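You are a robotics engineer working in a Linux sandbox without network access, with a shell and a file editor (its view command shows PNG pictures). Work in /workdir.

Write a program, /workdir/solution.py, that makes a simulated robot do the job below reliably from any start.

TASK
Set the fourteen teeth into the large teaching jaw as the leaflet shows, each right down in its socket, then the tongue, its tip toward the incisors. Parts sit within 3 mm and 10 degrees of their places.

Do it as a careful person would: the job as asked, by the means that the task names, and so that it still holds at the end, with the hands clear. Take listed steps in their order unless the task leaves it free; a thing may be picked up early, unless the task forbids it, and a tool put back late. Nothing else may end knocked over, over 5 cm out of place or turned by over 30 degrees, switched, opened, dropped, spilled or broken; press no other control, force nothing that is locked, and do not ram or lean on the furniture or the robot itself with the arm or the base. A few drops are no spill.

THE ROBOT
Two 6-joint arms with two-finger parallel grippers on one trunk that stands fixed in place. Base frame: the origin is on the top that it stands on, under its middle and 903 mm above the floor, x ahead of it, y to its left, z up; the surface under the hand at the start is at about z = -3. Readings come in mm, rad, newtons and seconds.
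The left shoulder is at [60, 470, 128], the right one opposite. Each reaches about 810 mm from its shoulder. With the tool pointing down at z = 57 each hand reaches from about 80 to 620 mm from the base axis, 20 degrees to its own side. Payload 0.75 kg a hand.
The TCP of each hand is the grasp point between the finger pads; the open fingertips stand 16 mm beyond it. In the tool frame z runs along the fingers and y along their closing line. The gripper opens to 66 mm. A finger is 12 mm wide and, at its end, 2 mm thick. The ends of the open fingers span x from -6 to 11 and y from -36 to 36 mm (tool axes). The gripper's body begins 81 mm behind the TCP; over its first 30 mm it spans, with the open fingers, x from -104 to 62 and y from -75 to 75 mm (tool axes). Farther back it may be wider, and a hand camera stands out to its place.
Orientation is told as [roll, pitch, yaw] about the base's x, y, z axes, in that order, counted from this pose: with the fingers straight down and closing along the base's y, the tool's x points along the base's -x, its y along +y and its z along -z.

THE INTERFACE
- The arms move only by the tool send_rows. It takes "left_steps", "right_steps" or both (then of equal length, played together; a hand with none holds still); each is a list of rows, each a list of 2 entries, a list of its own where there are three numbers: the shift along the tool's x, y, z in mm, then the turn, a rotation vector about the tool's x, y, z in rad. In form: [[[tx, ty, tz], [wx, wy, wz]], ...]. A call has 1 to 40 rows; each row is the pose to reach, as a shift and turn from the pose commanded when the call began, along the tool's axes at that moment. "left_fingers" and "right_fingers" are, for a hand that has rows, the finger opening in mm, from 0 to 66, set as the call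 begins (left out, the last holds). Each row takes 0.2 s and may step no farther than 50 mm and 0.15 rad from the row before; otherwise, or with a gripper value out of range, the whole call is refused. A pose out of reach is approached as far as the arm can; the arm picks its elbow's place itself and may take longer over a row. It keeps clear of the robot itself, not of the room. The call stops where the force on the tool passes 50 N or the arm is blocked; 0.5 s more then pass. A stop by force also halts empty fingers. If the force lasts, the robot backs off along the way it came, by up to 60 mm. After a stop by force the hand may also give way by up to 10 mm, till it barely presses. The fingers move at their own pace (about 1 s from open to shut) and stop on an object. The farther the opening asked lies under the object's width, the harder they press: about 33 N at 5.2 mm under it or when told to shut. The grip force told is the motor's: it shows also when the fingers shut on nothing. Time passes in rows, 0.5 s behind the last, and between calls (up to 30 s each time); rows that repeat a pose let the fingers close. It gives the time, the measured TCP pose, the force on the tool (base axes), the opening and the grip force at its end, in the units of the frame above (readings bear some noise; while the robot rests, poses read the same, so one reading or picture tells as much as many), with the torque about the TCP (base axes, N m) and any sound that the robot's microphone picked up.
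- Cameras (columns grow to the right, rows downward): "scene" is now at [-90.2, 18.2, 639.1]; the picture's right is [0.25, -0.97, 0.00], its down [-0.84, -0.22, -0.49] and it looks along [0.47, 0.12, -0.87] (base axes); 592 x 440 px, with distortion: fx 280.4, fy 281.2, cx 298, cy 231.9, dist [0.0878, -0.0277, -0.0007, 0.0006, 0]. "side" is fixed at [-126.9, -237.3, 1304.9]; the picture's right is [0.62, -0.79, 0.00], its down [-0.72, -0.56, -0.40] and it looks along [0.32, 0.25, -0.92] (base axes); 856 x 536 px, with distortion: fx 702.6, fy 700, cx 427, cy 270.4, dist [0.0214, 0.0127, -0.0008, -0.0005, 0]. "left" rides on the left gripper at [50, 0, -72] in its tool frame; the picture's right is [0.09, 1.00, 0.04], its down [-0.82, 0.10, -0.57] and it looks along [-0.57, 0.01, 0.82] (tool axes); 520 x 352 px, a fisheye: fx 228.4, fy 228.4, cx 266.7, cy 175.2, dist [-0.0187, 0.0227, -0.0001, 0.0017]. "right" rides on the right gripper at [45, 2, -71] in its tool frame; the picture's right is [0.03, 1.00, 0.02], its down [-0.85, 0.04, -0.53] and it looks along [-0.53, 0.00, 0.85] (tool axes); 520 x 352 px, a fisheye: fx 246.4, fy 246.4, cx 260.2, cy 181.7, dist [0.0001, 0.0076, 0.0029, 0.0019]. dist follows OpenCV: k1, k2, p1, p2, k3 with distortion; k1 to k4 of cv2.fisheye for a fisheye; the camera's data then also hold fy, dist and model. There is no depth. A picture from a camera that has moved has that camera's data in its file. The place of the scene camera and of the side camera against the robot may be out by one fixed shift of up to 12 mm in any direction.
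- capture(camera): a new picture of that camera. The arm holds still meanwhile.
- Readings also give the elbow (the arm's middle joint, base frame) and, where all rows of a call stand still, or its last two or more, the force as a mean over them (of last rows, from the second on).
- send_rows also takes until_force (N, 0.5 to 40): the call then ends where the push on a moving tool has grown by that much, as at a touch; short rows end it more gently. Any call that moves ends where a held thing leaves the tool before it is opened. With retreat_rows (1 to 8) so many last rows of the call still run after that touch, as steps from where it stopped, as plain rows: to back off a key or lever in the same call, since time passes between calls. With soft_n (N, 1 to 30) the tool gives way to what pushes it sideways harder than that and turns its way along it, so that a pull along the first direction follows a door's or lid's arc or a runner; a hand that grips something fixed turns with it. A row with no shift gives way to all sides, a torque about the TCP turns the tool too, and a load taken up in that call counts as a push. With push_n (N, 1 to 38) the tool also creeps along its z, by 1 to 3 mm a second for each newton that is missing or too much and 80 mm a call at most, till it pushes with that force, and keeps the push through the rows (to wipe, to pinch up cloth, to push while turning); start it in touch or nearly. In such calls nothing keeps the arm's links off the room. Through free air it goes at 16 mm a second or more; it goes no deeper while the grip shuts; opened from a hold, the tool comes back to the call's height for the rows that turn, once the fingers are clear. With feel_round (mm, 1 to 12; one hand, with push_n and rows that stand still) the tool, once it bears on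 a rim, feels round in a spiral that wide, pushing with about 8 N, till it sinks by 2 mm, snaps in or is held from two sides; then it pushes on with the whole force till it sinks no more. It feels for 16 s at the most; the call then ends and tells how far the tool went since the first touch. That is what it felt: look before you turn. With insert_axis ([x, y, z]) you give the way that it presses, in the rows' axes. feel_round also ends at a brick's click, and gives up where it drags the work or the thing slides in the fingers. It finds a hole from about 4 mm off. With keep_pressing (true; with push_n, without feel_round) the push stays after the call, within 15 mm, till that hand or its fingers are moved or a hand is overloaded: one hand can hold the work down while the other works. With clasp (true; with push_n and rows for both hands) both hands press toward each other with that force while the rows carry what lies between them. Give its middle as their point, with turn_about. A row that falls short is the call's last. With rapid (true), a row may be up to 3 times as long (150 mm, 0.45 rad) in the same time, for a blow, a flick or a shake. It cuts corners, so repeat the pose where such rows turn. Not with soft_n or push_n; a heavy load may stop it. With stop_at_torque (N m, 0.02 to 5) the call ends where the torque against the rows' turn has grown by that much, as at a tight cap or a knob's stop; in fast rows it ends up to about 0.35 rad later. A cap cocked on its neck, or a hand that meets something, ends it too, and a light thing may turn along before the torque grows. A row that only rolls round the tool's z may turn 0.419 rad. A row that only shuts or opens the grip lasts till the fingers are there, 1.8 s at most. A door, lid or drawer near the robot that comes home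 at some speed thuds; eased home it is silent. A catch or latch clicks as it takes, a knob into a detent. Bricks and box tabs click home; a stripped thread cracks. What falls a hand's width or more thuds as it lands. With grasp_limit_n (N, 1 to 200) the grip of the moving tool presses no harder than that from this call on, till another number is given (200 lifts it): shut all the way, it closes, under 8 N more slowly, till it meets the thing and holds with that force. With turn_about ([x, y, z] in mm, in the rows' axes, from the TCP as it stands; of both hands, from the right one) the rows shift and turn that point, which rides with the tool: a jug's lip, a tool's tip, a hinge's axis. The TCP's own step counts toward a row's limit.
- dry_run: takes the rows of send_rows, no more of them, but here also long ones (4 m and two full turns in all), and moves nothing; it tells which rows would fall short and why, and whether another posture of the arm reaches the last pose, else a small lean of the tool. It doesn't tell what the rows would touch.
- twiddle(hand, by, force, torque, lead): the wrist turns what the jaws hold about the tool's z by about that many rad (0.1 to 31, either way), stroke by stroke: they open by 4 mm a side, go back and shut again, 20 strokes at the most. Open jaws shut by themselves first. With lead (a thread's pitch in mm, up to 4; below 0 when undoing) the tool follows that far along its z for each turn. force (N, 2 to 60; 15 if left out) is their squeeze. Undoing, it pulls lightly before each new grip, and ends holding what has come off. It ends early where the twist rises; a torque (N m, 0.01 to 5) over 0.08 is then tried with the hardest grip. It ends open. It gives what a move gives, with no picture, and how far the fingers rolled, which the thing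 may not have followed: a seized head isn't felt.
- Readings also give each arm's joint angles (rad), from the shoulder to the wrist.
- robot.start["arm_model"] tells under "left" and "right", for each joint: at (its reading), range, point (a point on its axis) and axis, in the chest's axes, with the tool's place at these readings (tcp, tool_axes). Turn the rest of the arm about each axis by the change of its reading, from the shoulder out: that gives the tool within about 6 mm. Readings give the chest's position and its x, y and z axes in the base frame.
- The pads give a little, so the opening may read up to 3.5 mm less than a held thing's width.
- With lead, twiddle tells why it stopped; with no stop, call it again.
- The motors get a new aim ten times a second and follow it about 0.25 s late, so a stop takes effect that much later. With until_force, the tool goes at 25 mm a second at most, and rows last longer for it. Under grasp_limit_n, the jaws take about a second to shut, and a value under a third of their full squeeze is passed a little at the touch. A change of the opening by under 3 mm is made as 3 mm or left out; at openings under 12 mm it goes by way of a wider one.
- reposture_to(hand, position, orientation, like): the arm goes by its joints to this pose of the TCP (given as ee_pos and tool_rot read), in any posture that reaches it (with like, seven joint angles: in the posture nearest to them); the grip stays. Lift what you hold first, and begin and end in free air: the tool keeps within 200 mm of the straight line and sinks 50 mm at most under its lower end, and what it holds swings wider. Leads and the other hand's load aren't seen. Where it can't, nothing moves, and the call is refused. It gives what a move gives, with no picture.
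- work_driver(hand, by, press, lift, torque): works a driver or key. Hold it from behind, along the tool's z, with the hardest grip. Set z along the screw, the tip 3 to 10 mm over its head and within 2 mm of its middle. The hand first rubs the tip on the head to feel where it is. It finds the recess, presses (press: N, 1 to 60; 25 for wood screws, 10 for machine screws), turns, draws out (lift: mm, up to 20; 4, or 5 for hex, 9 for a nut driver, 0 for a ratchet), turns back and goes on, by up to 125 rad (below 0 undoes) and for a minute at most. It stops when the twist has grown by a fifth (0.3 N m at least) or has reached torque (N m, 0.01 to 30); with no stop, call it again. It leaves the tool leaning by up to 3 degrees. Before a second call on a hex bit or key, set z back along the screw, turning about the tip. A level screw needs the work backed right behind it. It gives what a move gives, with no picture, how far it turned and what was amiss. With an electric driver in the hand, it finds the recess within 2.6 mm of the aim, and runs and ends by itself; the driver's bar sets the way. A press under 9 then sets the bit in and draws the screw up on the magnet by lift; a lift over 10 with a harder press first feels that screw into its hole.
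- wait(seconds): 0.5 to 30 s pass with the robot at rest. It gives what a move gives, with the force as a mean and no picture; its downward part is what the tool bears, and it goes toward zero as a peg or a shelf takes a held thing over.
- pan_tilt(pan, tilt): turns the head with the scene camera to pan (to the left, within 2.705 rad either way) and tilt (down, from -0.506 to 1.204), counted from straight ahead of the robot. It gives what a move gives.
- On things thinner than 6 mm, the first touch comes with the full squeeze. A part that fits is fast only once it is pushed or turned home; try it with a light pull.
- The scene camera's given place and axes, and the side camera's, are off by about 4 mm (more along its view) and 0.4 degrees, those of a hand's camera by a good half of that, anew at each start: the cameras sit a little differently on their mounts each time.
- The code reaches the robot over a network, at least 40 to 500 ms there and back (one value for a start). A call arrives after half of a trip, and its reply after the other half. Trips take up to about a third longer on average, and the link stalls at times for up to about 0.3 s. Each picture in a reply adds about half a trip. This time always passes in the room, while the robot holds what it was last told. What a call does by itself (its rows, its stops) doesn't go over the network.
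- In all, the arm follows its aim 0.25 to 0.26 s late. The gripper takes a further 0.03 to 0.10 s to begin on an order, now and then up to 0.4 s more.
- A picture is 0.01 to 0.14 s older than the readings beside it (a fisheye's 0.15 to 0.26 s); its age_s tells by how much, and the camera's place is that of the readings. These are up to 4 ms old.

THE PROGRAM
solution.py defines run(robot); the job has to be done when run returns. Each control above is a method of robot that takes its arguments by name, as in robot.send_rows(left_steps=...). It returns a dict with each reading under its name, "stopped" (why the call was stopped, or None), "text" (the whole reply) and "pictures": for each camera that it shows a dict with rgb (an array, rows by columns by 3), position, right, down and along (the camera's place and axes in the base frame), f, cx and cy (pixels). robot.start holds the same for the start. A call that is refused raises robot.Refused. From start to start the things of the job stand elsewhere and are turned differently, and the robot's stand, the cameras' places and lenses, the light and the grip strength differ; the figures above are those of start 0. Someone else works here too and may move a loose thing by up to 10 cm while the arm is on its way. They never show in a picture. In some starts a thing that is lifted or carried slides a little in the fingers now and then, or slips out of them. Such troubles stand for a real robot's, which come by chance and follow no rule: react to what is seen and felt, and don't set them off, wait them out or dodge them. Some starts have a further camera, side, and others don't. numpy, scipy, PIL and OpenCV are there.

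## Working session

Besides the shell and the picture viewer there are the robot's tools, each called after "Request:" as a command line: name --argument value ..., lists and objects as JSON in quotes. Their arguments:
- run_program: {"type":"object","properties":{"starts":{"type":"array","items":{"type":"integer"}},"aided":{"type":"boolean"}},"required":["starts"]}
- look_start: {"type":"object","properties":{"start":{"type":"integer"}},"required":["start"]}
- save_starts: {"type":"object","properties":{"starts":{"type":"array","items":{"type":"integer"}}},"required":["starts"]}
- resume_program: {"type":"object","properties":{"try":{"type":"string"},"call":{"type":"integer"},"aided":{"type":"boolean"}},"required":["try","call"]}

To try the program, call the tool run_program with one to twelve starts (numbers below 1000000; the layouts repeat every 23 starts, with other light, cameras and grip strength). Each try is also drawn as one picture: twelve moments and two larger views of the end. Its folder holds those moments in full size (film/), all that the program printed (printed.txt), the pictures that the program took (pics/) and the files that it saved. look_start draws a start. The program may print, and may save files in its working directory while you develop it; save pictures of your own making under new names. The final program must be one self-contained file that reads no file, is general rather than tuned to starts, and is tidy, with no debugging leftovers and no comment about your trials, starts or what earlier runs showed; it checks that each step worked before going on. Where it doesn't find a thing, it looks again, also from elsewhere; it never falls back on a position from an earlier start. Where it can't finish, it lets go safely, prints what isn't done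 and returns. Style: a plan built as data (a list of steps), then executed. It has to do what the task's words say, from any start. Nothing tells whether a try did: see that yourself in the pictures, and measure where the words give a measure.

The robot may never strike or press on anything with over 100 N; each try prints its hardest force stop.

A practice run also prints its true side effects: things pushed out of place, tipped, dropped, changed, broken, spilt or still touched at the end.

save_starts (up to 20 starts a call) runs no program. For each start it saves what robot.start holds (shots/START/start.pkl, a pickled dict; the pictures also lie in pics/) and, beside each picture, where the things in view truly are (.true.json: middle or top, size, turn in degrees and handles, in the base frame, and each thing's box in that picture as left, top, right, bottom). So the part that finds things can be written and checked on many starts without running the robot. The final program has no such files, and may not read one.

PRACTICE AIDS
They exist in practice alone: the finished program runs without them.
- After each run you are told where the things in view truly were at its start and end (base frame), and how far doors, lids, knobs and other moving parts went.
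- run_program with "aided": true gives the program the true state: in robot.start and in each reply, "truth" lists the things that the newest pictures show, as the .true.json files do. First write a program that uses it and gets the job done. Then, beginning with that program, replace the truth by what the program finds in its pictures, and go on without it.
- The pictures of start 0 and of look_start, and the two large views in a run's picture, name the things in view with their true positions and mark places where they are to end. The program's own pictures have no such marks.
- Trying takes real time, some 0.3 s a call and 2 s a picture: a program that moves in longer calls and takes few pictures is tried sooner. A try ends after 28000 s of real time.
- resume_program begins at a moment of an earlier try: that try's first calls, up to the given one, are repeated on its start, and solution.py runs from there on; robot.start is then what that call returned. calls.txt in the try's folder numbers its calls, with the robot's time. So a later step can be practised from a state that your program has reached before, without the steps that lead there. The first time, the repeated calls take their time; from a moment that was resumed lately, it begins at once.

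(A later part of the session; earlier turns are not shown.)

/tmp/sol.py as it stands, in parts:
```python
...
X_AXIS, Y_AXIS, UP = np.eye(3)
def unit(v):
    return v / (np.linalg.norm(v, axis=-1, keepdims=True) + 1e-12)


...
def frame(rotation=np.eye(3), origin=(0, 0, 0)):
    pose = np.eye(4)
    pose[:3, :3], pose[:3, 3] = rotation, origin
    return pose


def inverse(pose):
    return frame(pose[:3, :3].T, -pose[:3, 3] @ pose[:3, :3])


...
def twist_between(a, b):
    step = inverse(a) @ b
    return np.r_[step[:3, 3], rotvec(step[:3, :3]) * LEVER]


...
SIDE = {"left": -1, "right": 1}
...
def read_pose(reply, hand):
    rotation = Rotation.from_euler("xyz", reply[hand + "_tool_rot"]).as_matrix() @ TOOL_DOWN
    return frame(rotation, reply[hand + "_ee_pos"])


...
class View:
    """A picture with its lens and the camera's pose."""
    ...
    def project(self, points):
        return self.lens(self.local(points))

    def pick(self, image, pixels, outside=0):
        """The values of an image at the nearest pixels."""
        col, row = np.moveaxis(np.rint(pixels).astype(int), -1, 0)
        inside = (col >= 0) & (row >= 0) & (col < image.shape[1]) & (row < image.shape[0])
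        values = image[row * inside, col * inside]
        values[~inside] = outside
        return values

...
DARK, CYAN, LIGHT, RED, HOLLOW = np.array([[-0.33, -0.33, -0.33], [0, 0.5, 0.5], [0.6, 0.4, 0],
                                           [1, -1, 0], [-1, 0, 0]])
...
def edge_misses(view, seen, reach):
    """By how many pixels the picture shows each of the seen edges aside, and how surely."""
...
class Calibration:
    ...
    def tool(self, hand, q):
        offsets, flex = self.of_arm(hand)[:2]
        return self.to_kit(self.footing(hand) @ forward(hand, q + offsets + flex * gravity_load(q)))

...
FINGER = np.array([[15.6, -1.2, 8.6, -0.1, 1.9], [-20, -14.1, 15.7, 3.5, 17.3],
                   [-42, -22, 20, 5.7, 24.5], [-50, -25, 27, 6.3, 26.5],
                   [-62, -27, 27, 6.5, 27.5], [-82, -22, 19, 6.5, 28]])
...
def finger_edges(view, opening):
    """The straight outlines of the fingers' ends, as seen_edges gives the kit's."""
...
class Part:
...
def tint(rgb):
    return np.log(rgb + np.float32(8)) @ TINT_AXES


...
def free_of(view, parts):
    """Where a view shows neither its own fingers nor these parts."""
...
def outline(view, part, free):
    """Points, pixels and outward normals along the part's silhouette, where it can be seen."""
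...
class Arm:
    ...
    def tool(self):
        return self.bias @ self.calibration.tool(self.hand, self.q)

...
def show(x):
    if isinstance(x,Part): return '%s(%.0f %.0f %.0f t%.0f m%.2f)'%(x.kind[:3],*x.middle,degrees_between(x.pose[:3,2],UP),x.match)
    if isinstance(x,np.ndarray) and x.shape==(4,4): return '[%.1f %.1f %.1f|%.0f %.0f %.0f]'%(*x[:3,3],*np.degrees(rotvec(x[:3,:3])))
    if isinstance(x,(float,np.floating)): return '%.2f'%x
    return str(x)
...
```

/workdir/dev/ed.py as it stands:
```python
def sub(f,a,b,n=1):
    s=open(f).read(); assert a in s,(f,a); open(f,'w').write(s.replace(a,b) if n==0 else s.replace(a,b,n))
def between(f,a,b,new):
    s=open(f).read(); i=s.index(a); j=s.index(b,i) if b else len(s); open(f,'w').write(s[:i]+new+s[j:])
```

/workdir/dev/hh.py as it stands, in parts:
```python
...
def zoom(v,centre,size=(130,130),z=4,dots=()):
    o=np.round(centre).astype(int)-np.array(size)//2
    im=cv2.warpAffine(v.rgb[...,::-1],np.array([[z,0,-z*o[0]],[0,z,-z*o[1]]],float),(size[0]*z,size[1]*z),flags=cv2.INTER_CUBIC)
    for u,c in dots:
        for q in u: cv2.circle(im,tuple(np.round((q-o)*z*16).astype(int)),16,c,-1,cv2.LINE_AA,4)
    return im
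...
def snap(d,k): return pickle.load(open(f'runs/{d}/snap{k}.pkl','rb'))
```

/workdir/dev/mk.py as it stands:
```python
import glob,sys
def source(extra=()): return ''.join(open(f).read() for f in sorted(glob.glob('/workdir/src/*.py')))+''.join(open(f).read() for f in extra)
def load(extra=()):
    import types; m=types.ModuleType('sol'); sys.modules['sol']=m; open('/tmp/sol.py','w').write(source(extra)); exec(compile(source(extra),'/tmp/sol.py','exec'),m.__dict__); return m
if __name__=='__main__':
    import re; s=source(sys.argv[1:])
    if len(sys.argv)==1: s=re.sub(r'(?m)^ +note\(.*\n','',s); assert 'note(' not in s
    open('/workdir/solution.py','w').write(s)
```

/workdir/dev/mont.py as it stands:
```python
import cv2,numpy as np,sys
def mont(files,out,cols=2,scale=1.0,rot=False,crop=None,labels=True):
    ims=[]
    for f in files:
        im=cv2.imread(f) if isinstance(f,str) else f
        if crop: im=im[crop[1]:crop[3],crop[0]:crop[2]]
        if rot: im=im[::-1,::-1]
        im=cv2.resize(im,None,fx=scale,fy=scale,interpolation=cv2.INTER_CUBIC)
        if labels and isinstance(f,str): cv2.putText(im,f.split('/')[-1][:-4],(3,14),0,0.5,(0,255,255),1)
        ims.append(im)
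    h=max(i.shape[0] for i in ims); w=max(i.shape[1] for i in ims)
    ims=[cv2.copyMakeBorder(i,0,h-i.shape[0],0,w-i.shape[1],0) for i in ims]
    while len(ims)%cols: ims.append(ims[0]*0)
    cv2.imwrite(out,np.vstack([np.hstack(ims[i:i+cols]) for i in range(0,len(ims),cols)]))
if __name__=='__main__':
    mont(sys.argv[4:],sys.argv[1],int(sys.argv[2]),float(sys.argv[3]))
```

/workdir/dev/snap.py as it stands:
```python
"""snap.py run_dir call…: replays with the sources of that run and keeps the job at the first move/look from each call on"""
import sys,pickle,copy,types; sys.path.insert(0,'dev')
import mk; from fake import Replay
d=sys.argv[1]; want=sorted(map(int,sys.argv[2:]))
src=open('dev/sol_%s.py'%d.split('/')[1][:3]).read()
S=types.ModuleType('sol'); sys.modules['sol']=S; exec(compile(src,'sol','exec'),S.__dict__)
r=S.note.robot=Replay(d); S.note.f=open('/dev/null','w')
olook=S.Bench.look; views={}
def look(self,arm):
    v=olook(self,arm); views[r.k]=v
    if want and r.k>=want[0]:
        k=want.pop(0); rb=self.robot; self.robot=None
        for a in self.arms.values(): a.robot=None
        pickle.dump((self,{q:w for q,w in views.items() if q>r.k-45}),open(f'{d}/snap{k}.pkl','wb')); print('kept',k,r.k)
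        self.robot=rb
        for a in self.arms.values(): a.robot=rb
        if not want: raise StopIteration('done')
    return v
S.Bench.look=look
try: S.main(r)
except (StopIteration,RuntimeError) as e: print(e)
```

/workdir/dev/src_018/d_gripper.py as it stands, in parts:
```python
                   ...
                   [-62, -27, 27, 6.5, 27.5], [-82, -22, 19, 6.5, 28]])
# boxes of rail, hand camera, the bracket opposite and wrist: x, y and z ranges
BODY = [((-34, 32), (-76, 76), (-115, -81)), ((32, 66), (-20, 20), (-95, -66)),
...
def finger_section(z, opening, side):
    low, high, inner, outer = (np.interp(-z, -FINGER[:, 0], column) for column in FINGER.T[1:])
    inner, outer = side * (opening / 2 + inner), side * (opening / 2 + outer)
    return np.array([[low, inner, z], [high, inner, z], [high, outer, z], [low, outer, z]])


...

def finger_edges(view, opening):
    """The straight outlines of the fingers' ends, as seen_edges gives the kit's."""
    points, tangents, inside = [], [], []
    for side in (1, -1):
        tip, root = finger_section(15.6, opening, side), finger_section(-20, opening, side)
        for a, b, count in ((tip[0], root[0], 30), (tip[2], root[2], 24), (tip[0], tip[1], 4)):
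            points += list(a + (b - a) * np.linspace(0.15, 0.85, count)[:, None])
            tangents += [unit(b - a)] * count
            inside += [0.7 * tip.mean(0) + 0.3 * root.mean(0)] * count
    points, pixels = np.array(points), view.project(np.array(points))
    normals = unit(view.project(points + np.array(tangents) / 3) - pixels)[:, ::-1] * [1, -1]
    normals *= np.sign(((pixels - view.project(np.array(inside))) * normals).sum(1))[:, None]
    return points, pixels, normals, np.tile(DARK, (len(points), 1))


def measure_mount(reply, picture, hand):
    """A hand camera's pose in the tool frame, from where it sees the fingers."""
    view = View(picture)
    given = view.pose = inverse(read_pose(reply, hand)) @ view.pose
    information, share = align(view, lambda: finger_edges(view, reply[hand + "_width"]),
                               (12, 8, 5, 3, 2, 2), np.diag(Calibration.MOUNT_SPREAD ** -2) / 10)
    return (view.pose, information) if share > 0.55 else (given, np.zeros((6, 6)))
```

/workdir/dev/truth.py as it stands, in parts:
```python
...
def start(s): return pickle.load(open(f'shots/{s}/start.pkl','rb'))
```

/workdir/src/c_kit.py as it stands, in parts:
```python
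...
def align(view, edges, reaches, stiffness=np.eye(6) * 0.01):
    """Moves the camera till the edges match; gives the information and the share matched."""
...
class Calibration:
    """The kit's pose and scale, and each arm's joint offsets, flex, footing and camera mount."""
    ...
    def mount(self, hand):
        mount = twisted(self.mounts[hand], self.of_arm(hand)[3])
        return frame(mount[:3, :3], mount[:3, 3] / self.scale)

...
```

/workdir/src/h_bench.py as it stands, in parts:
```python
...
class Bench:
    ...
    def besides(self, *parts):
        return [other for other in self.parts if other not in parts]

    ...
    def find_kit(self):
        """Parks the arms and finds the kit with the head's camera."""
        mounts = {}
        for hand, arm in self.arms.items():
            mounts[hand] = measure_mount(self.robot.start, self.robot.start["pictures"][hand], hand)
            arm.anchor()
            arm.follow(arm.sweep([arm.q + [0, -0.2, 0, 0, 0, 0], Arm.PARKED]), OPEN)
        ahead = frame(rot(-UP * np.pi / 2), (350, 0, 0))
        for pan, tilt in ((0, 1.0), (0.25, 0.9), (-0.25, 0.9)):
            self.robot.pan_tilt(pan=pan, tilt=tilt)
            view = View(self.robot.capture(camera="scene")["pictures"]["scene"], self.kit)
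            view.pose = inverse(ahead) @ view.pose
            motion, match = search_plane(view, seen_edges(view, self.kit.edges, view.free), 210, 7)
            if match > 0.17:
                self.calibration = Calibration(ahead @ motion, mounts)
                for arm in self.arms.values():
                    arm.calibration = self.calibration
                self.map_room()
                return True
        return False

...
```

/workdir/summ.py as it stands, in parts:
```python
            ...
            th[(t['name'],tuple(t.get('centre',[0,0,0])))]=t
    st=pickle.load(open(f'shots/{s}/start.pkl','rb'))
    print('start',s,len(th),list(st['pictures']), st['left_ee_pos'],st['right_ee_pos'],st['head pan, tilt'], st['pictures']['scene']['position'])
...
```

```bash
cd /workdir && export OMP_NUM_THREADS=1 && python3 dev/snap.py runs/024_start33 204 309 314 353 610 >/dev/null; cat > dev/t40.py <<'E'
from hh import *
ims=[]
for k in (204,309,353,610):
    j,V=snap('024_start33',k); v=V[k]; arm=j.arms['right']; p=Part(arm.load.kind,arm.tool@arm.in_hand); f=free_of(v,j.besides(arm.load))
    c=v.project(p.middle-8*UP); ims.append(zoom(v,c,(110,110),3,[(outline(v,p,f)[1],(0,0,255))]))
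    w=type('V',(),{})(); w.rgb=np.dstack([v.ivory*255,v.ivory*255*v.free,v.ivory*255*v.free]).astype(np.uint8); ims.append(zoom(w,c,(110,110),3))
    px=v.project(p.middle+4*UP)[None]; print(v.pick(v.smooth,px),(tint(v.pick(v.smooth,px))-j.neutral['right']).round(3).tolist(),j.neutral['right'].round(3).tolist(),j.neutral['left'].round(3).tolist())
mont(ims,'v/a.png',4)
E
python3 dev/t40.py
```

```text
[[210 183 159]] [[0.1860000044107437, -0.023000000044703484, 0.008999999612569809]] [0.07999999821186066, 0.02199999988079071, 5.243000030517578] [0.007000000216066837, -0.032999999821186066, 5.071000099182129]
[[208 179 151]] [[0.22599999606609344, -0.03099999949336052, -0.017000000923871994]] [0.07999999821186066, 0.02199999988079071, 5.243000030517578] [0.007000000216066837, -0.032999999821186066, 5.071000099182129]
[[141 120  99]] [[0.25099998712539673, -0.035999998450279236, -0.39899998903274536]] [0.07999999821186066, 0.02199999988079071, 5.243000030517578] [0.007000000216066837, -0.032999999821186066, 5.071000099182129]
[[88 75 66]] [[0.18000000715255737, -0.007000000216066837, -0.8149999976158142]] [0.07999999821186066, 0.02199999988079071, 5.243000030517578] [0.007000000216066837, -0.032999999821186066, 5.071000099182129]
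```

View /workdir/v/a.png

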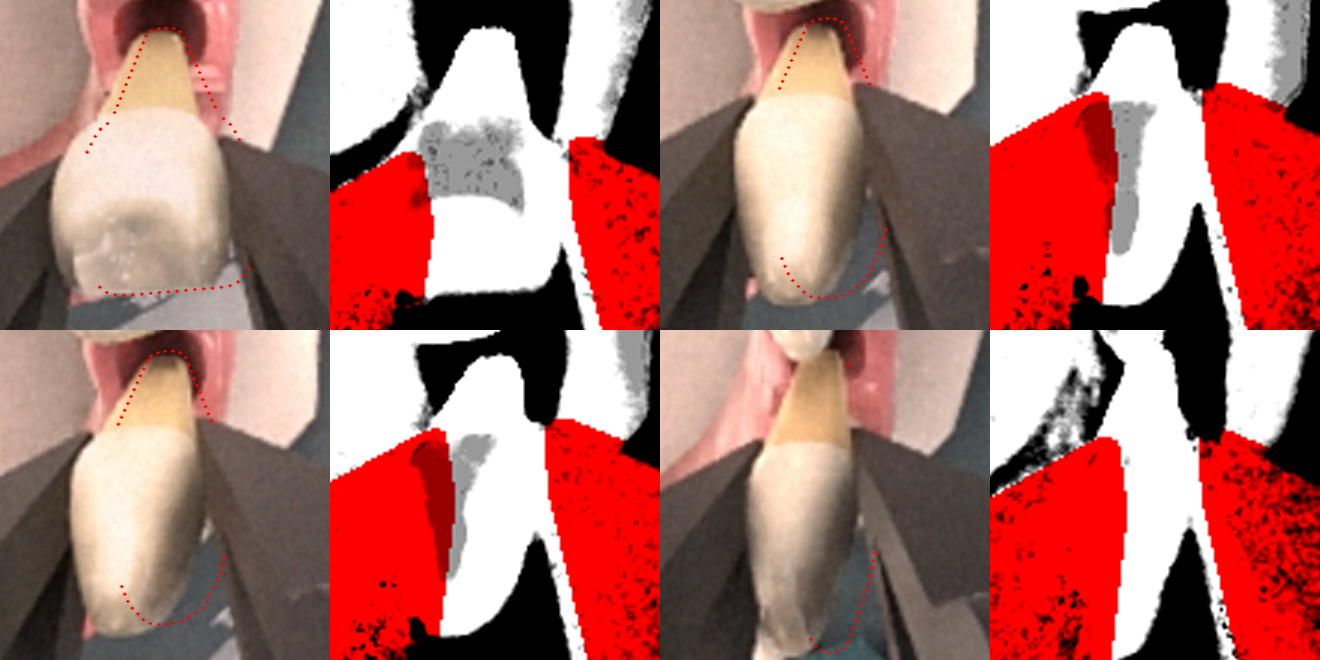

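```bash
cd /workdir && export OMP_NUM_THREADS=1 && sed -n '/^def align/,/^def locate/p;/^class Calibration/,$p' src/c_kit.py; cat > dev/t41.py <<'E'
from hh import *
import glob
def st(d): return pickle.load(open(d+'/log.pkl','rb'))[2]
ims=[]
for d in sorted(glob.glob('runs/01[78]_*')+glob.glob('runs/024_*')):
    s=st(d); o=d[5:]
    for h in SIDE:
        v=View(s['pictures'][h]); given=v.pose=inverse(read_pose(s,h))@v.pose; e0=finger_edges(v,s[h+'_width'])[1]
        info,share=align(v,lambda: finger_edges(v,s[h+'_width']),(12,8,5,3,2,2),np.diag(Calibration.MOUNT_SPREAD**-2)/10)
        e1=finger_edges(v,s[h+'_width'])[1]; o+=' %.2f %s'%(share,(e1-e0).mean(0))
        if d.endswith('024_start33'): ims.append(zoom(v,(260,176),(520,352),2,[(e0,(255,0,0)),(e1,(0,0,255))]))
    print(o)
mont(ims,'v/a.png',1)
j,V=snap('024_start33',309); c=j.calibration; print(show(c.mounts['right']),show(c.mount('right')))
E
python3 dev/t41.py
```

```text
def align(view, edges, reaches, stiffness=np.eye(6) * 0.01):
    """Moves the camera till the edges match; gives the information and the share matched."""
    start = view.pose
    for reach in reaches:
        points, _, normals, _ = seen = edges()
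        if len(points) < 25:
            return np.zeros((6, 6)), 0.0
        misses, trust = edge_misses(view, seen, reach)
        step, information, misses = robust_step(
            view.twist_slopes(points, normals), misses, trust, reach,
            stiffness, twist_between(view.pose, start))
        view.pose = twisted(view.pose, step)
    return information / 0.5 ** 2, np.mean(trust * (abs(misses) < 0.7))


def locate(view, free, doubt):
class Calibration:
    """The kit's pose and scale, and each arm's joint offsets, flex, footing and camera mount."""

    KIT_SPREAD = [20, 20, 10, 0.05, 0.04]
    MOUNT_SPREAD = np.array([1.6, 1.6, 3, 1, 1, 1])
    ARM_SPREAD = [0.02, 0.01, 0.01, 0.06, 0.035, 0.05] + [0.007] * 6 + [1.5] * 6 + list(MOUNT_SPREAD)
    SCATTER = np.diag([0.5] * 6) ** 2  # of a camera pose about this model

    def __init__(self, kit, mounts):
        """mounts holds for each hand the camera's pose in the tool frame and its information."""
        self.mounts = {hand: mounts[hand][0] for hand in SIDE}
        self.spread = np.r_[self.KIT_SPREAD, self.ARM_SPREAD, self.ARM_SPREAD]
        self.prior = np.zeros(len(self.spread))
        self.prior[:5] = *kit[:3, 3], np.arctan2(kit[1, 0], kit[0, 0]), 1
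        self.values = self.prior.copy()
        self.stiffness = np.diag(self.spread ** -2.0)
        for k, hand in enumerate(SIDE, 1):
            end = len(self.KIT_SPREAD) + k * len(self.ARM_SPREAD)
            self.stiffness[end - 6:end, end - 6:end] += mounts[hand][1]
        self.covariance = np.linalg.inv(self.stiffness)
        self.sightings = []

    @property
    def scale(self):
        return self.values[4]

    def of_arm(self, hand):
        return np.split(np.split(self.values[5:], 2)[hand == "right"], 4)

    @property
    def kit(self):
        return frame(rot(UP * self.values[3]), self.values[:3])

    def to_kit(self, pose):
        pose = inverse(self.kit) @ pose
        return frame(pose[:3, :3], pose[:3, 3] / self.scale)

    def footing(self, hand):
        foot = frame(origin=shoulder(hand))
        return twisted(foot, self.of_arm(hand)[2]) @ inverse(foot)

    def tool(self, hand, q):
        offsets, flex = self.of_arm(hand)[:2]
        return self.to_kit(self.footing(hand) @ forward(hand, q + offsets + flex * gravity_load(q)))

    def joints(self, hand, tool):
        offsets, flex = self.of_arm(hand)[:2]
        pose = inverse(self.footing(hand)) @ self.kit @ frame(tool[:3, :3], tool[:3, 3] * self.scale)
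        q = joints_for(hand, pose) - offsets
        return q - flex * gravity_load(q)

    def mount(self, hand):
        mount = twisted(self.mounts[hand], self.of_arm(hand)[3])
        return frame(mount[:3, :3], mount[:3, 3] / self.scale)

    def camera(self, hand, q):
        return self.tool(hand, q) @ self.mount(hand)

    def slopes(self, hand, q):
        here, kept, columns = self.camera(hand, q), self.values, []
        for step in np.diag(self.spread * 0.01):
            self.values = kept + step
            columns.append(twist_between(here, self.camera(hand, q)) / step.sum())
        self.values = kept
        return np.array(columns).T

    def doubt(self, hand, q):
        """How far, in degrees of its view, a camera may be from where it is reckoned."""
        slopes = self.slopes(hand, q)
        return np.degrees(np.sqrt(np.trace(slopes @ self.covariance @ slopes.T)) / LEVER)

    def learn(self, hand, q, camera, information):
        weight = np.linalg.solve(information @ self.SCATTER + np.eye(6), information)
        self.sightings.append((hand, q, camera, weight, self.slopes(hand, q)))
        for _ in range(3 if len(self.sightings) < 20 else 1):
            normal = self.stiffness.copy()
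            gradient = normal @ (self.prior - self.values)
            for hand, q, camera, weight, slopes in self.sightings:
                miss = twist_between(self.camera(hand, q), camera)
                weight = weight / np.sqrt(1 + miss @ weight @ miss / 20)
                normal += slopes.T @ weight @ slopes
                gradient += slopes.T @ weight @ miss
            self.covariance = np.linalg.inv(normal)
            self.values = self.values + self.covariance @ gradient

    def fuse(self, hand, q, camera, information):
        """The best guess of a camera's pose, from the arm and from the picture together."""
        reckoned = self.camera(hand, q)
        gain = np.linalg.solve(information + np.linalg.inv(self.SCATTER), information)
        return twisted(reckoned, gain @ twist_between(reckoned, camera))


017_start10 0.93 [-1.5  0.2] 0.97 [1.1 4.8]
017_start11 0.91 [ 3.5 -4.9] 0.92 [-1.2  8.4]
017_start12 0.97 [1.6 3.9] 0.97 [2.1 2.7]
017_start14 0.92 [ 1.5 -0.9] 0.91 [1.7 4.3]
017_start15 1.00 [ 2.  -1.8] 0.94 [-2.4 -2.9]
017_start18 0.96 [-1.1  3.3] 0.93 [-4.4  1.9]
017_start19 0.95 [ 3.4 -2.7] 0.92 [-0.2  2.6]
017_start2 0.92 [ 3.2 -7. ] 0.94 [-4.2  2.7]
017_start21 0.97 [4.5 1.5] 0.92 [-3.7 -6.7]
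017_start4 0.93 [-4.7  2.5] 0.93 [-0.5 -2.7]
017_start5 0.99 [ 1.3 -1.9] 0.92 [-1.2 -1.5]
017_start8 0.96 [ 1.  -2.3] 0.88 [ 3.5 -3.5]
018_start1 0.97 [5.4 3.2] 0.91 [5.1 1.1]
018_start13 0.95 [4.3 1.7] 0.92 [-6.5  0.7]
018_start16 0.98 [-3.2  1.2] 0.97 [-1.8 -3.3]
018_start17 0.88 [ 0.6 -5.1] 0.77 [-3.3 -2. ]
018_start20 0.98 [ 1.7 -3.1] 0.97 [-1.1  5.4]
018_start22 0.85 [-0.3 -3.5] 0.88 [-3.8  2.5]
018_start3 0.96 [4.9 4.4] 0.96 [-8.1  0.9]
018_start6 0.88 [ 4.3 -5.4] 0.88 [-2.1  0.5]
018_start7 0.96 [-0.3  1.9] 0.96 [0.1 2.9]
018_start9 0.92 [1.5 2.2] 0.95 [-1.5 -1.9]
024_start25 0.87 [-0.9  1.2] 0.88 [-3.3 -2.3]
024_start27 0.90 [0.3 3.1] 0.81 [5.5 5.7]
024_start33 0.94 [0.5 0.9] 0.88 [5.9 7.2]
024_start37 0.89 [4.8 2.2] 0.93 [0.4 1.6]
024_start41 0.97 [-3.9 -3.3] 0.96 [-3.1 -1.5]
024_start44 0.93 [-2.8 -6.4] 0.90 [-1.5 -2.8]
[48.0 4.1 -68.1|-26 -26 93] [49.0 5.4 -69.0|-26 -27 93]
```

View /workdir/v/a.png

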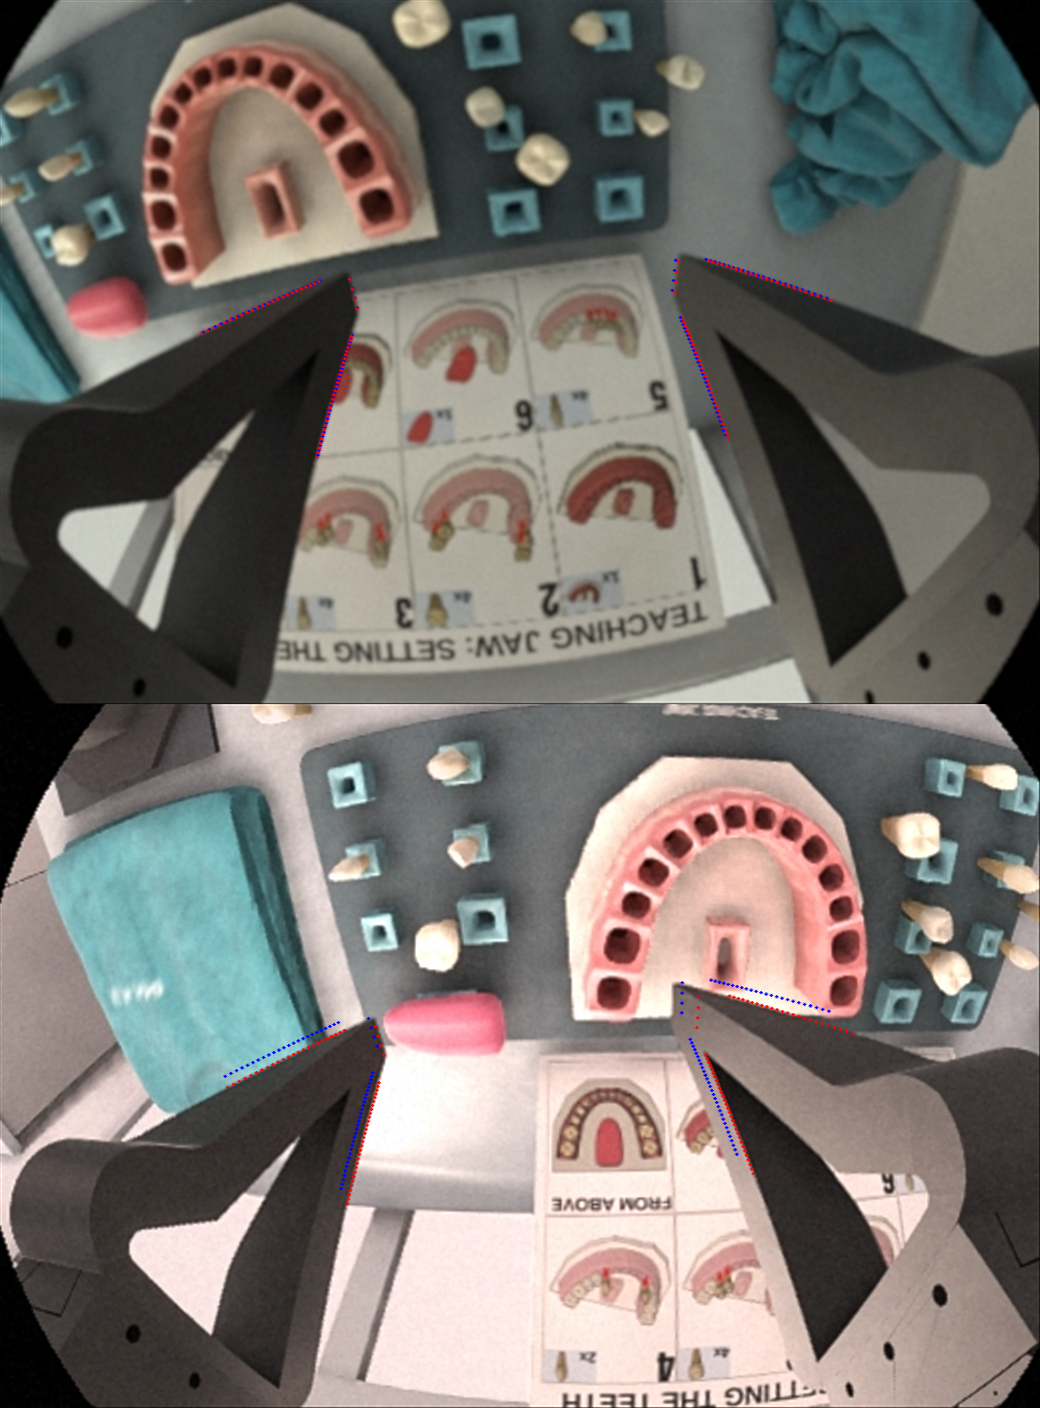

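```bash
cd /workdir && export OMP_NUM_THREADS=1 && cat > dev/t42.py <<'E'
from hh import *
import glob
def st(d): return pickle.load(open(d+'/log.pkl','rb'))[2]
zs=np.arange(16,-36,-0.1); ys=np.arange(-4,28,0.1); acc={1:[],-1:[]}
for d in sorted(glob.glob('runs/01[78]_*')+glob.glob('runs/024_*')):
    s=st(d)
    for h in SIDE:
        v=View(s['pictures'][h]); v.pose=inverse(read_pose(s,h))@v.pose; w=s[h+'_width']
        info,share=align(v,lambda: finger_edges(v,w),(12,8,5,3,2,2),np.diag(Calibration.MOUNT_SPREAD**-2)/10)
        if share<0.9: continue
        for side in (1,-1):
            Z,Y=np.meshgrid(zs,ys,indexing='ij'); X=np.interp(-Z,-FINGER[:,0],FINGER[:,2])
            acc[side].append(np.log(cv2.remap(v.rgb.mean(-1).astype(np.float32),v.project(np.stack([X,side*(w/2+Y),Z],-1)).astype(np.float32),None,cv2.INTER_CUBIC).clip(0)+10))
ims=[]
for side in (1,-1):
    m=np.mean(acc[side],0); ims.append(cv2.cvtColor(cv2.normalize(m,None,0,255,cv2.NORM_MINMAX).astype(np.uint8),8))
    for z in (-3,-6,-10,-14,-18,-22,-26):
        r=cv2.GaussianBlur(m,(0,0),2)[np.argmin(abs(zs-z))]; g=np.gradient(r); inn=np.interp(-z,-FINGER[:,0],FINGER[:,3]); out=np.interp(-z,-FINGER[:,0],FINGER[:,4])
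        a=(ys>inn+1)&(ys<inn+6); b=(ys>inn+2)&(ys<out-1.5); print(side,z,'inner %.1f outer %.1f'%(inn,out),'edges %.1f %.1f'%(ys[a][g[a].argmin()],ys[b][g[b].argmax()]))
mont(ims,'v/a.png',2)
E
python3 dev/t42.py
```

```text
1 -3 inner 1.8 outer 9.9 edges 7.0 8.4
1 -6 inner 2.1 outer 11.2 edges 8.0 9.7
1 -10 inner 2.5 outer 13.0 edges 3.5 11.4
1 -14 inner 2.9 outer 14.7 edges 5.5 13.2
1 -18 inner 3.3 outer 16.4 edges 4.3 14.9
1 -22 inner 3.7 outer 18.0 edges 7.2 6.2
1 -26 inner 4.1 outer 19.3 edges 5.1 13.6
-1 -3 inner 1.8 outer 9.9 edges 7.2 8.4
-1 -6 inner 2.1 outer 11.2 edges 4.3 9.7
-1 -10 inner 2.5 outer 13.0 edges 6.2 11.4
-1 -14 inner 2.9 outer 14.7 edges 5.6 13.2
-1 -18 inner 3.3 outer 16.4 edges 4.6 14.9
-1 -22 inner 3.7 outer 18.0 edges 5.1 6.0
-1 -26 inner 4.1 outer 19.3 edges 8.9 8.2
```

View /workdir/v/a.png

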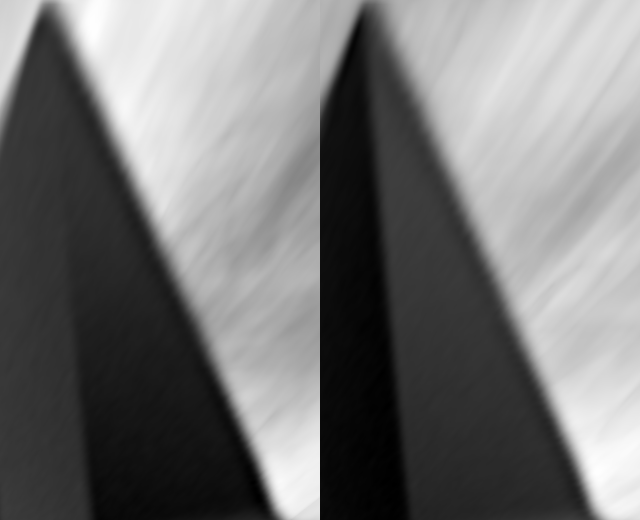

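```bash
cd /workdir && export OMP_NUM_THREADS=1 && python3 - <<'E'
s=open('dev/t42.py').read()
s=s.replace("zs=np.arange(16,-36,-0.1); ys=np.arange(-4,28,0.1)","zs=np.arange(16,-46,-0.1); ys=np.arange(-26,24,0.1)").replace("X=np.interp(-Z,-FINGER[:,0],FINGER[:,2])","X=Y; Y=np.interp(-Z,-FINGER[:,0],FINGER[:,3])")
s=s.replace("inn=np.interp(-z,-FINGER[:,0],FINGER[:,3]); out=np.interp(-z,-FINGER[:,0],FINGER[:,4])","inn=np.interp(-z,-FINGER[:,0],FINGER[:,1]); out=np.interp(-z,-FINGER[:,0],FINGER[:,2])").replace("(-3,-6,-10,-14,-18,-22,-26)","(2,-3,-10,-15,-20,-26,-32)").replace("ys<inn+6","ys<inn+8")
open('dev/t42.py','w').write(s)
E
python3 dev/t42.py
```

```text
1 2 inner -6.1 outer 11.3 edges -5.1 -4.0
1 -3 inner -7.9 outer 12.3 edges -6.9 2.8
1 -10 inner -10.5 outer 13.7 edges -9.4 3.8
1 -15 inner -12.3 outer 14.7 edges -11.2 4.8
1 -20 inner -14.1 outer 15.7 edges -13.1 5.8
1 -26 inner -16.3 outer 16.9 edges -15.2 7.0
1 -32 inner -18.4 outer 18.0 edges -17.4 7.3
-1 2 inner -6.1 outer 11.3 edges -5.1 -3.9
-1 -3 inner -7.9 outer 12.3 edges -6.9 2.8
-1 -10 inner -10.5 outer 13.7 edges -9.4 3.8
-1 -15 inner -12.3 outer 14.7 edges -11.2 4.8
-1 -20 inner -14.1 outer 15.7 edges -13.1 5.8
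-1 -26 inner -16.3 outer 16.9 edges -15.2 6.3
-1 -32 inner -18.4 outer 18.0 edges -17.4 6.4
```

View /workdir/v/a.png

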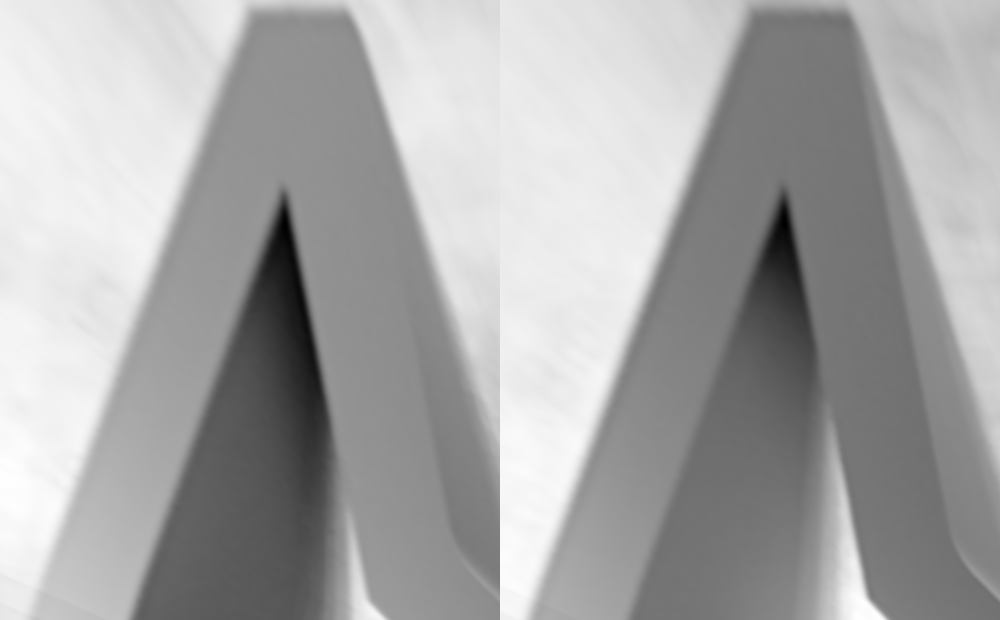

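```bash
cd /workdir && python3 - <<'E'
import sys; sys.path.insert(0,'dev')
from ed import *
between('src/d_gripper.py','def finger_edges',None,'''def finger_edges(view, opening):
    """The straight outlines of the fingers' ends and of their dark cut-outs, as seen_edges gives the kit's."""
    points, tangents, inside = [], [], []
    for side in (1, -1):
        tip, root = finger_section(15.6, opening, side), finger_section(-20, opening, side)
        middle = 0.7 * tip.mean(0) + 0.3 * root.mean(0)
        cut = np.array([(x, finger_section(z, opening, side)[0, 1], z) for x, z in CUT_OUT])
        for a, b, dark, count in ((tip[0], root[0], middle, 30), (tip[2], root[2], middle, 24),
                                  (tip[0], tip[1], middle, 8),
                                  (cut[0], cut[1], cut.mean(0), 20), (cut[0], cut[2], cut.mean(0), 20)):
            points += list(a + (b - a) * np.linspace(0.15, 0.85, count)[:, None])
            tangents += [unit(b - a)] * count
            inside += [dark] * count
    points, pixels = np.array(points), view.project(np.array(points))
    normals = unit(view.project(points + np.array(tangents) / 3) - pixels)[:, ::-1] * [1, -1]
    normals *= np.sign(((pixels - view.project(np.array(inside))) * normals).sum(1))[:, None]
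    return points, pixels, normals, np.tile(DARK, (len(points), 1))


def measure_mount(reply, hand):
    """A hand camera's pose in the tool frame and its information, from where it sees the fingers."""
    view = View(reply["pictures"][hand])
    given = inverse(read_pose(reply, hand)) @ view.pose
    options = [(0.45, given, np.zeros((6, 6)))]
    for shift in product((0, -2, 2), repeat=3):
        view.pose = given @ frame(origin=shift)
        information, share = align(view, lambda: finger_edges(view, reply[hand + "_width"]),
                                   (7, 5, 3, 2, 2), np.diag(Calibration.MOUNT_SPREAD ** -2) / 10)
        options.append((share, view.pose, information))
    return max(options, key=lambda option: option[0])[1:]


''')
sub('src/d_gripper.py','# boxes of rail','CUT_OUT = [(2.3, -2.6), (-3.85, -20), (5.8, -20)]  # x and z of a triangle in its inner face\n# boxes of rail')
sub('src/h_bench.py','measure_mount(self.robot.start, self.robot.start["pictures"][hand], hand)','measure_mount(self.robot.start, hand)')
E
cat > dev/t43.py <<'E'
from hh import *
import glob
S=[(d[5:],pickle.load(open(d+'/log.pkl','rb'))[2]) for d in sorted(glob.glob('runs/01[78]_*')+glob.glob('runs/024_*'))] if sys.argv[1]=='runs' else [(d,pickle.load(open(d+'/start.pkl','rb'))) for d in sorted(glob.glob(sys.argv[1]))]
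cuts=np.cumsum([30,24,8,20,20]*2)[:-1]; R=[]; SH=[]; ims=[]; TW=[]
for d,s in S:
    for h in SIDE:
        v=View(s['pictures'][h]); given=inverse(read_pose(s,h))@v.pose; w=s[h+'_width']; v.pose,info=measure_mount(s,h); e=finger_edges(v,w); m,t=edge_misses(v,e,2)
        ok=t*(abs(m)<0.7); per=[x.mean() for x in np.split(ok,cuts)]; R.append([np.median(x) for x in np.split(m,cuts)]); SH.append(ok.mean()); TW.append(twist_between(given,v.pose))
        if ok.mean()<0.8: print(d,h,'%.2f'%ok.mean(),np.array(per),TW[-1]); ims.append(zoom(v,(260,200),(340,220),2,[(e[1][::2],(0,0,255))]))
print(len(SH),np.percentile(SH,[0,5,50]).round(2).tolist()); print(np.mean(R,0).round(2).tolist(),np.std(R,0).round(2).tolist()); print(np.mean(TW,0),np.std(TW,0),abs(np.array(TW)).max(0))
if ims: mont(ims[:6],'v/a.png',2)
E
export OMP_NUM_THREADS=1; time python3 dev/t43.py runs
```

```text
56 [0.86, 0.89, 0.95]
[0.04, -0.13, -0.1, 0.01, 0.16, -0.01, -0.17, -0.15, 0.11, 0.23] [0.07, 0.16, 0.2, 0.05, 0.08, 0.07, 0.14, 0.32, 0.08, 0.12]
[-0.2  0.2 -0.5  0.4  0.5  0.1] [1.3 1.2 2.9 0.5 0.6 0.6] [ 3.3  2.8 11.7  1.8  1.6  1.2]
real	0m9.576s
user	0m9.491s
sys	0m0.124s
```

Request:
save_starts --starts '[2000,2001,2002,2003,2004,2005,2006,2007,2008,2009,2010,2011,2012,2013,2014,2015,2016,2017,2018,2019]'

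```text
shots/2000: start.pkl, pics/000_scene.true.json, pics/000_right.true.json, pics/000_left.true.json, pics/000_side.true.json
shots/2001: start.pkl, pics/000_scene.true.json, pics/000_right.true.json, pics/000_left.true.json, pics/000_side.true.json
shots/2002: start.pkl, pics/000_scene.true.json, pics/000_right.true.json, pics/000_left.true.json, pics/000_side.true.json
shots/2003: start.pkl, pics/000_scene.true.json, pics/000_right.true.json, pics/000_left.true.json, pics/000_side.true.json
shots/2004: start.pkl, pics/000_scene.true.json, pics/000_right.true.json, pics/000_left.true.json, pics/000_side.true.json
shots/2005: start.pkl, pics/000_scene.true.json, pics/000_right.true.json, pics/000_left.true.json, pics/000_side.true.json
shots/2006: start.pkl, pics/000_scene.true.json, pics/000_right.true.json, pics/000_left.true.json, pics/000_side.true.json
shots/2007: start.pkl, pics/000_scene.true.json, pics/000_right.true.json, pics/000_left.true.json, pics/000_side.true.json
shots/2008: start.pkl, pics/000_scene.true.json, pics/000_right.true.json, pics/000_left.true.json, pics/000_side.true.json
shots/2009: start.pkl, pics/000_scene.true.json, pics/000_right.true.json, pics/000_left.true.json, pics/000_side.true.json
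shots/2010: start.pkl, pics/000_scene.true.json, pics/000_right.true.json, pics/000_left.true.json, pics/000_side.true.json
shots/2011: start.pkl, pics/000_scene.true.json, pics/000_right.true.json, pics/000_left.true.json, pics/000_side.true.json
shots/2012: start.pkl, pics/000_scene.true.json, pics/000_right.true.json, pics/000_left.true.json, pics/000_side.true.json
shots/2013: start.pkl, pics/000_scene.true.json, pics/000_right.true.json, pics/000_left.true.json, pics/000_side.true.json
shots/2014: start.pkl, pics/000_scene.true.json, pics/000_right.true.json, pics/000_left.true.json, pics/000_side.true.json
shots/2015: start.pkl, pics/000_scene.true.json, pics/000_right.true.json, pics/000_left.true.json, pics/000_side.true.json
shots/2016: start.pkl, pics/000_scene.true.json, pics/000_right.true.json, pics/000_left.true.json, pics/000_side.true.json
shots/2017: start.pkl, pics/000_scene.true.json, pics/000_right.true.json, pics/000_left.true.json, pics/000_side.true.json
shots/2018: start.pkl, pics/000_scene.true.json, pics/000_right.true.json, pics/000_left.true.json, pics/000_side.true.json
shots/2019: start.pkl, pics/000_scene.true.json, pics/000_right.true.json, pics/000_left.true.json, pics/000_side.true.json
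```

Request:
save_starts --starts '[2020,2021,2022,2023,2024,2025,2026,2027,2028,2029,2030,2031,2032,2033,2034,2035,2036,2037,2038,2039]'

```text
shots/2020: start.pkl, pics/000_scene.true.json, pics/000_right.true.json, pics/000_left.true.json, pics/000_side.true.json
shots/2021: start.pkl, pics/000_scene.true.json, pics/000_right.true.json, pics/000_left.true.json, pics/000_side.true.json
shots/2022: start.pkl, pics/000_scene.true.json, pics/000_right.true.json, pics/000_left.true.json, pics/000_side.true.json
shots/2023: start.pkl, pics/000_scene.true.json, pics/000_right.true.json, pics/000_left.true.json, pics/000_side.true.json
shots/2024: start.pkl, pics/000_scene.true.json, pics/000_right.true.json, pics/000_left.true.json, pics/000_side.true.json
shots/2025: start.pkl, pics/000_scene.true.json, pics/000_right.true.json, pics/000_left.true.json, pics/000_side.true.json
shots/2026: start.pkl, pics/000_scene.true.json, pics/000_right.true.json, pics/000_left.true.json, pics/000_side.true.json
shots/2027: start.pkl, pics/000_scene.true.json, pics/000_right.true.json, pics/000_left.true.json, pics/000_side.true.json
shots/2028: start.pkl, pics/000_scene.true.json, pics/000_right.true.json, pics/000_left.true.json, pics/000_side.true.json
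shots/2029: start.pkl, pics/000_scene.true.json, pics/000_right.true.json, pics/000_left.true.json, pics/000_side.true.json
shots/2030: start.pkl, pics/000_scene.true.json, pics/000_right.true.json, pics/000_left.true.json, pics/000_side.true.json
shots/2031: start.pkl, pics/000_scene.true.json, pics/000_right.true.json, pics/000_left.true.json, pics/000_side.true.json
shots/2032: start.pkl, pics/000_scene.true.json, pics/000_right.true.json, pics/000_left.true.json, pics/000_side.true.json
shots/2033: start.pkl, pics/000_scene.true.json, pics/000_right.true.json, pics/000_left.true.json, pics/000_side.true.json
shots/2034: start.pkl, pics/000_scene.true.json, pics/000_right.true.json, pics/000_left.true.json, pics/000_side.true.json
shots/2035: start.pkl, pics/000_scene.true.json, pics/000_right.true.json, pics/000_left.true.json, pics/000_side.true.json
shots/2036: start.pkl, pics/000_scene.true.json, pics/000_right.true.json, pics/000_left.true.json, pics/000_side.true.json
shots/2037: start.pkl, pics/000_scene.true.json, pics/000_right.true.json, pics/000_left.true.json, pics/000_side.true.json
shots/2038: start.pkl, pics/000_scene.true.json, pics/000_right.true.json, pics/000_left.true.json, pics/000_side.true.json
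shots/2039: start.pkl, pics/000_scene.true.json, pics/000_right.true.json, pics/000_left.true.json, pics/000_side.true.json
```

Request:
save_starts --starts '[2040,2041,2042,2043,2044,2045,2046,2047,2048,2049,2050,2051,2052,2053,2054,2055,2056,2057,2058,2059]'

```text
shots/2040: start.pkl, pics/000_scene.true.json, pics/000_right.true.json, pics/000_left.true.json, pics/000_side.true.json
shots/2041: start.pkl, pics/000_scene.true.json, pics/000_right.true.json, pics/000_left.true.json, pics/000_side.true.json
shots/2042: start.pkl, pics/000_scene.true.json, pics/000_right.true.json, pics/000_left.true.json, pics/000_side.true.json
shots/2043: start.pkl, pics/000_scene.true.json, pics/000_right.true.json, pics/000_left.true.json, pics/000_side.true.json
shots/2044: start.pkl, pics/000_scene.true.json, pics/000_right.true.json, pics/000_left.true.json, pics/000_side.true.json
shots/2045: start.pkl, pics/000_scene.true.json, pics/000_right.true.json, pics/000_left.true.json, pics/000_side.true.json
shots/2046: start.pkl, pics/000_scene.true.json, pics/000_right.true.json, pics/000_left.true.json, pics/000_side.true.json
shots/2047: start.pkl, pics/000_scene.true.json, pics/000_right.true.json, pics/000_left.true.json, pics/000_side.true.json
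shots/2048: start.pkl, pics/000_scene.true.json, pics/000_right.true.json, pics/000_left.true.json, pics/000_side.true.json
shots/2049: start.pkl, pics/000_scene.true.json, pics/000_right.true.json, pics/000_left.true.json, pics/000_side.true.json
shots/2050: start.pkl, pics/000_scene.true.json, pics/000_right.true.json, pics/000_left.true.json, pics/000_side.true.json
shots/2051: start.pkl, pics/000_scene.true.json, pics/000_right.true.json, pics/000_left.true.json, pics/000_side.true.json
shots/2052: start.pkl, pics/000_scene.true.json, pics/000_right.true.json, pics/000_left.true.json, pics/000_side.true.json
shots/2053: start.pkl, pics/000_scene.true.json, pics/000_right.true.json, pics/000_left.true.json, pics/000_side.true.json
shots/2054: start.pkl, pics/000_scene.true.json, pics/000_right.true.json, pics/000_left.true.json, pics/000_side.true.json
shots/2055: start.pkl, pics/000_scene.true.json, pics/000_right.true.json, pics/000_left.true.json, pics/000_side.true.json
shots/2056: start.pkl, pics/000_scene.true.json, pics/000_right.true.json, pics/000_left.true.json, pics/000_side.true.json
shots/2057: start.pkl, pics/000_scene.true.json, pics/000_right.true.json, pics/000_left.true.json, pics/000_side.true.json
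shots/2058: start.pkl, pics/000_scene.true.json, pics/000_right.true.json, pics/000_left.true.json, pics/000_side.true.json
shots/2059: start.pkl, pics/000_scene.true.json, pics/000_right.true.json, pics/000_left.true.json, pics/000_side.true.json
```

```bash
cd /workdir && export OMP_NUM_THREADS=1; time python3 dev/t43.py 'shots/*'
```

```text
shots/2014 right 0.52 [1.  0.6 0.  0.  0.  0.3 1.  1.  1.  0. ] [ 0.8 -3.4  2.6 -0.8  3.3 -3.2]
shots/50005 right 0.75 [0.5 0.8 1.  1.  1.  0.2 1.  0.  1.  1. ] [ 1.9 -3.9  1.7 -0.1  0.8  0.8]
176 [0.52, 0.89, 0.95]
[0.04, -0.13, -0.15, -0.0, 0.15, -0.02, -0.14, -0.23, 0.1, 0.21] [0.09, 0.11, 0.38, 0.08, 0.16, 0.15, 0.09, 0.54, 0.08, 0.17]
[-0.1  0.2 -0.4  0.4  0.4  0.1] [1.3 1.5 2.7 0.6 0.6 0.6] [ 3.3  5.2 11.7  2.   3.3  3.2]
real	0m31.111s
user	0m30.557s
sys	0m0.495s
```

```bash
cd /workdir && export OMP_NUM_THREADS=1 && python3 - <<'E'
import sys; sys.path.insert(0,'dev')
from ed import *
sub('src/d_gripper.py','product((0, -2, 2), repeat=3)','product((0, -1, 1, -2, 2), repeat=3)')
sub('src/d_gripper.py','frame(origin=shift)','frame(origin=np.multiply(shift, (2, 2, 4)))')
E
time python3 dev/t43.py 'shots/*' & python3 dev/t43.py runs; wait
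```

```text
56 [0.86, 0.9, 0.95]
[0.04, -0.13, -0.1, 0.01, 0.16, -0.01, -0.16, -0.15, 0.12, 0.23] [0.07, 0.16, 0.2, 0.05, 0.08, 0.07, 0.13, 0.32, 0.08, 0.12]
[-0.2  0.2 -0.5  0.3  0.4  0.1] [1.3 1.2 2.9 0.5 0.6 0.6] [ 3.3  2.8 11.7  1.9  1.7  1.2]
shots/50005 right 0.75 [0.5 0.8 1.  1.  1.  0.2 1.  0.  1.  1. ] [ 1.8 -3.9  1.7 -0.2  0.8  0.8]
176 [0.75, 0.89, 0.95]
[0.04, -0.13, -0.16, 0.0, 0.16, -0.02, -0.14, -0.23, 0.1, 0.22] [0.09, 0.11, 0.39, 0.05, 0.09, 0.14, 0.11, 0.53, 0.08, 0.11]
[-0.   0.2 -0.5  0.4  0.4  0.1] [1.3 1.4 2.8 0.6 0.6 0.6] [ 5.2  5.2 11.7  2.   2.5  1.7]
real	2m14.565s
user	2m13.930s
sys	0m0.364s
```

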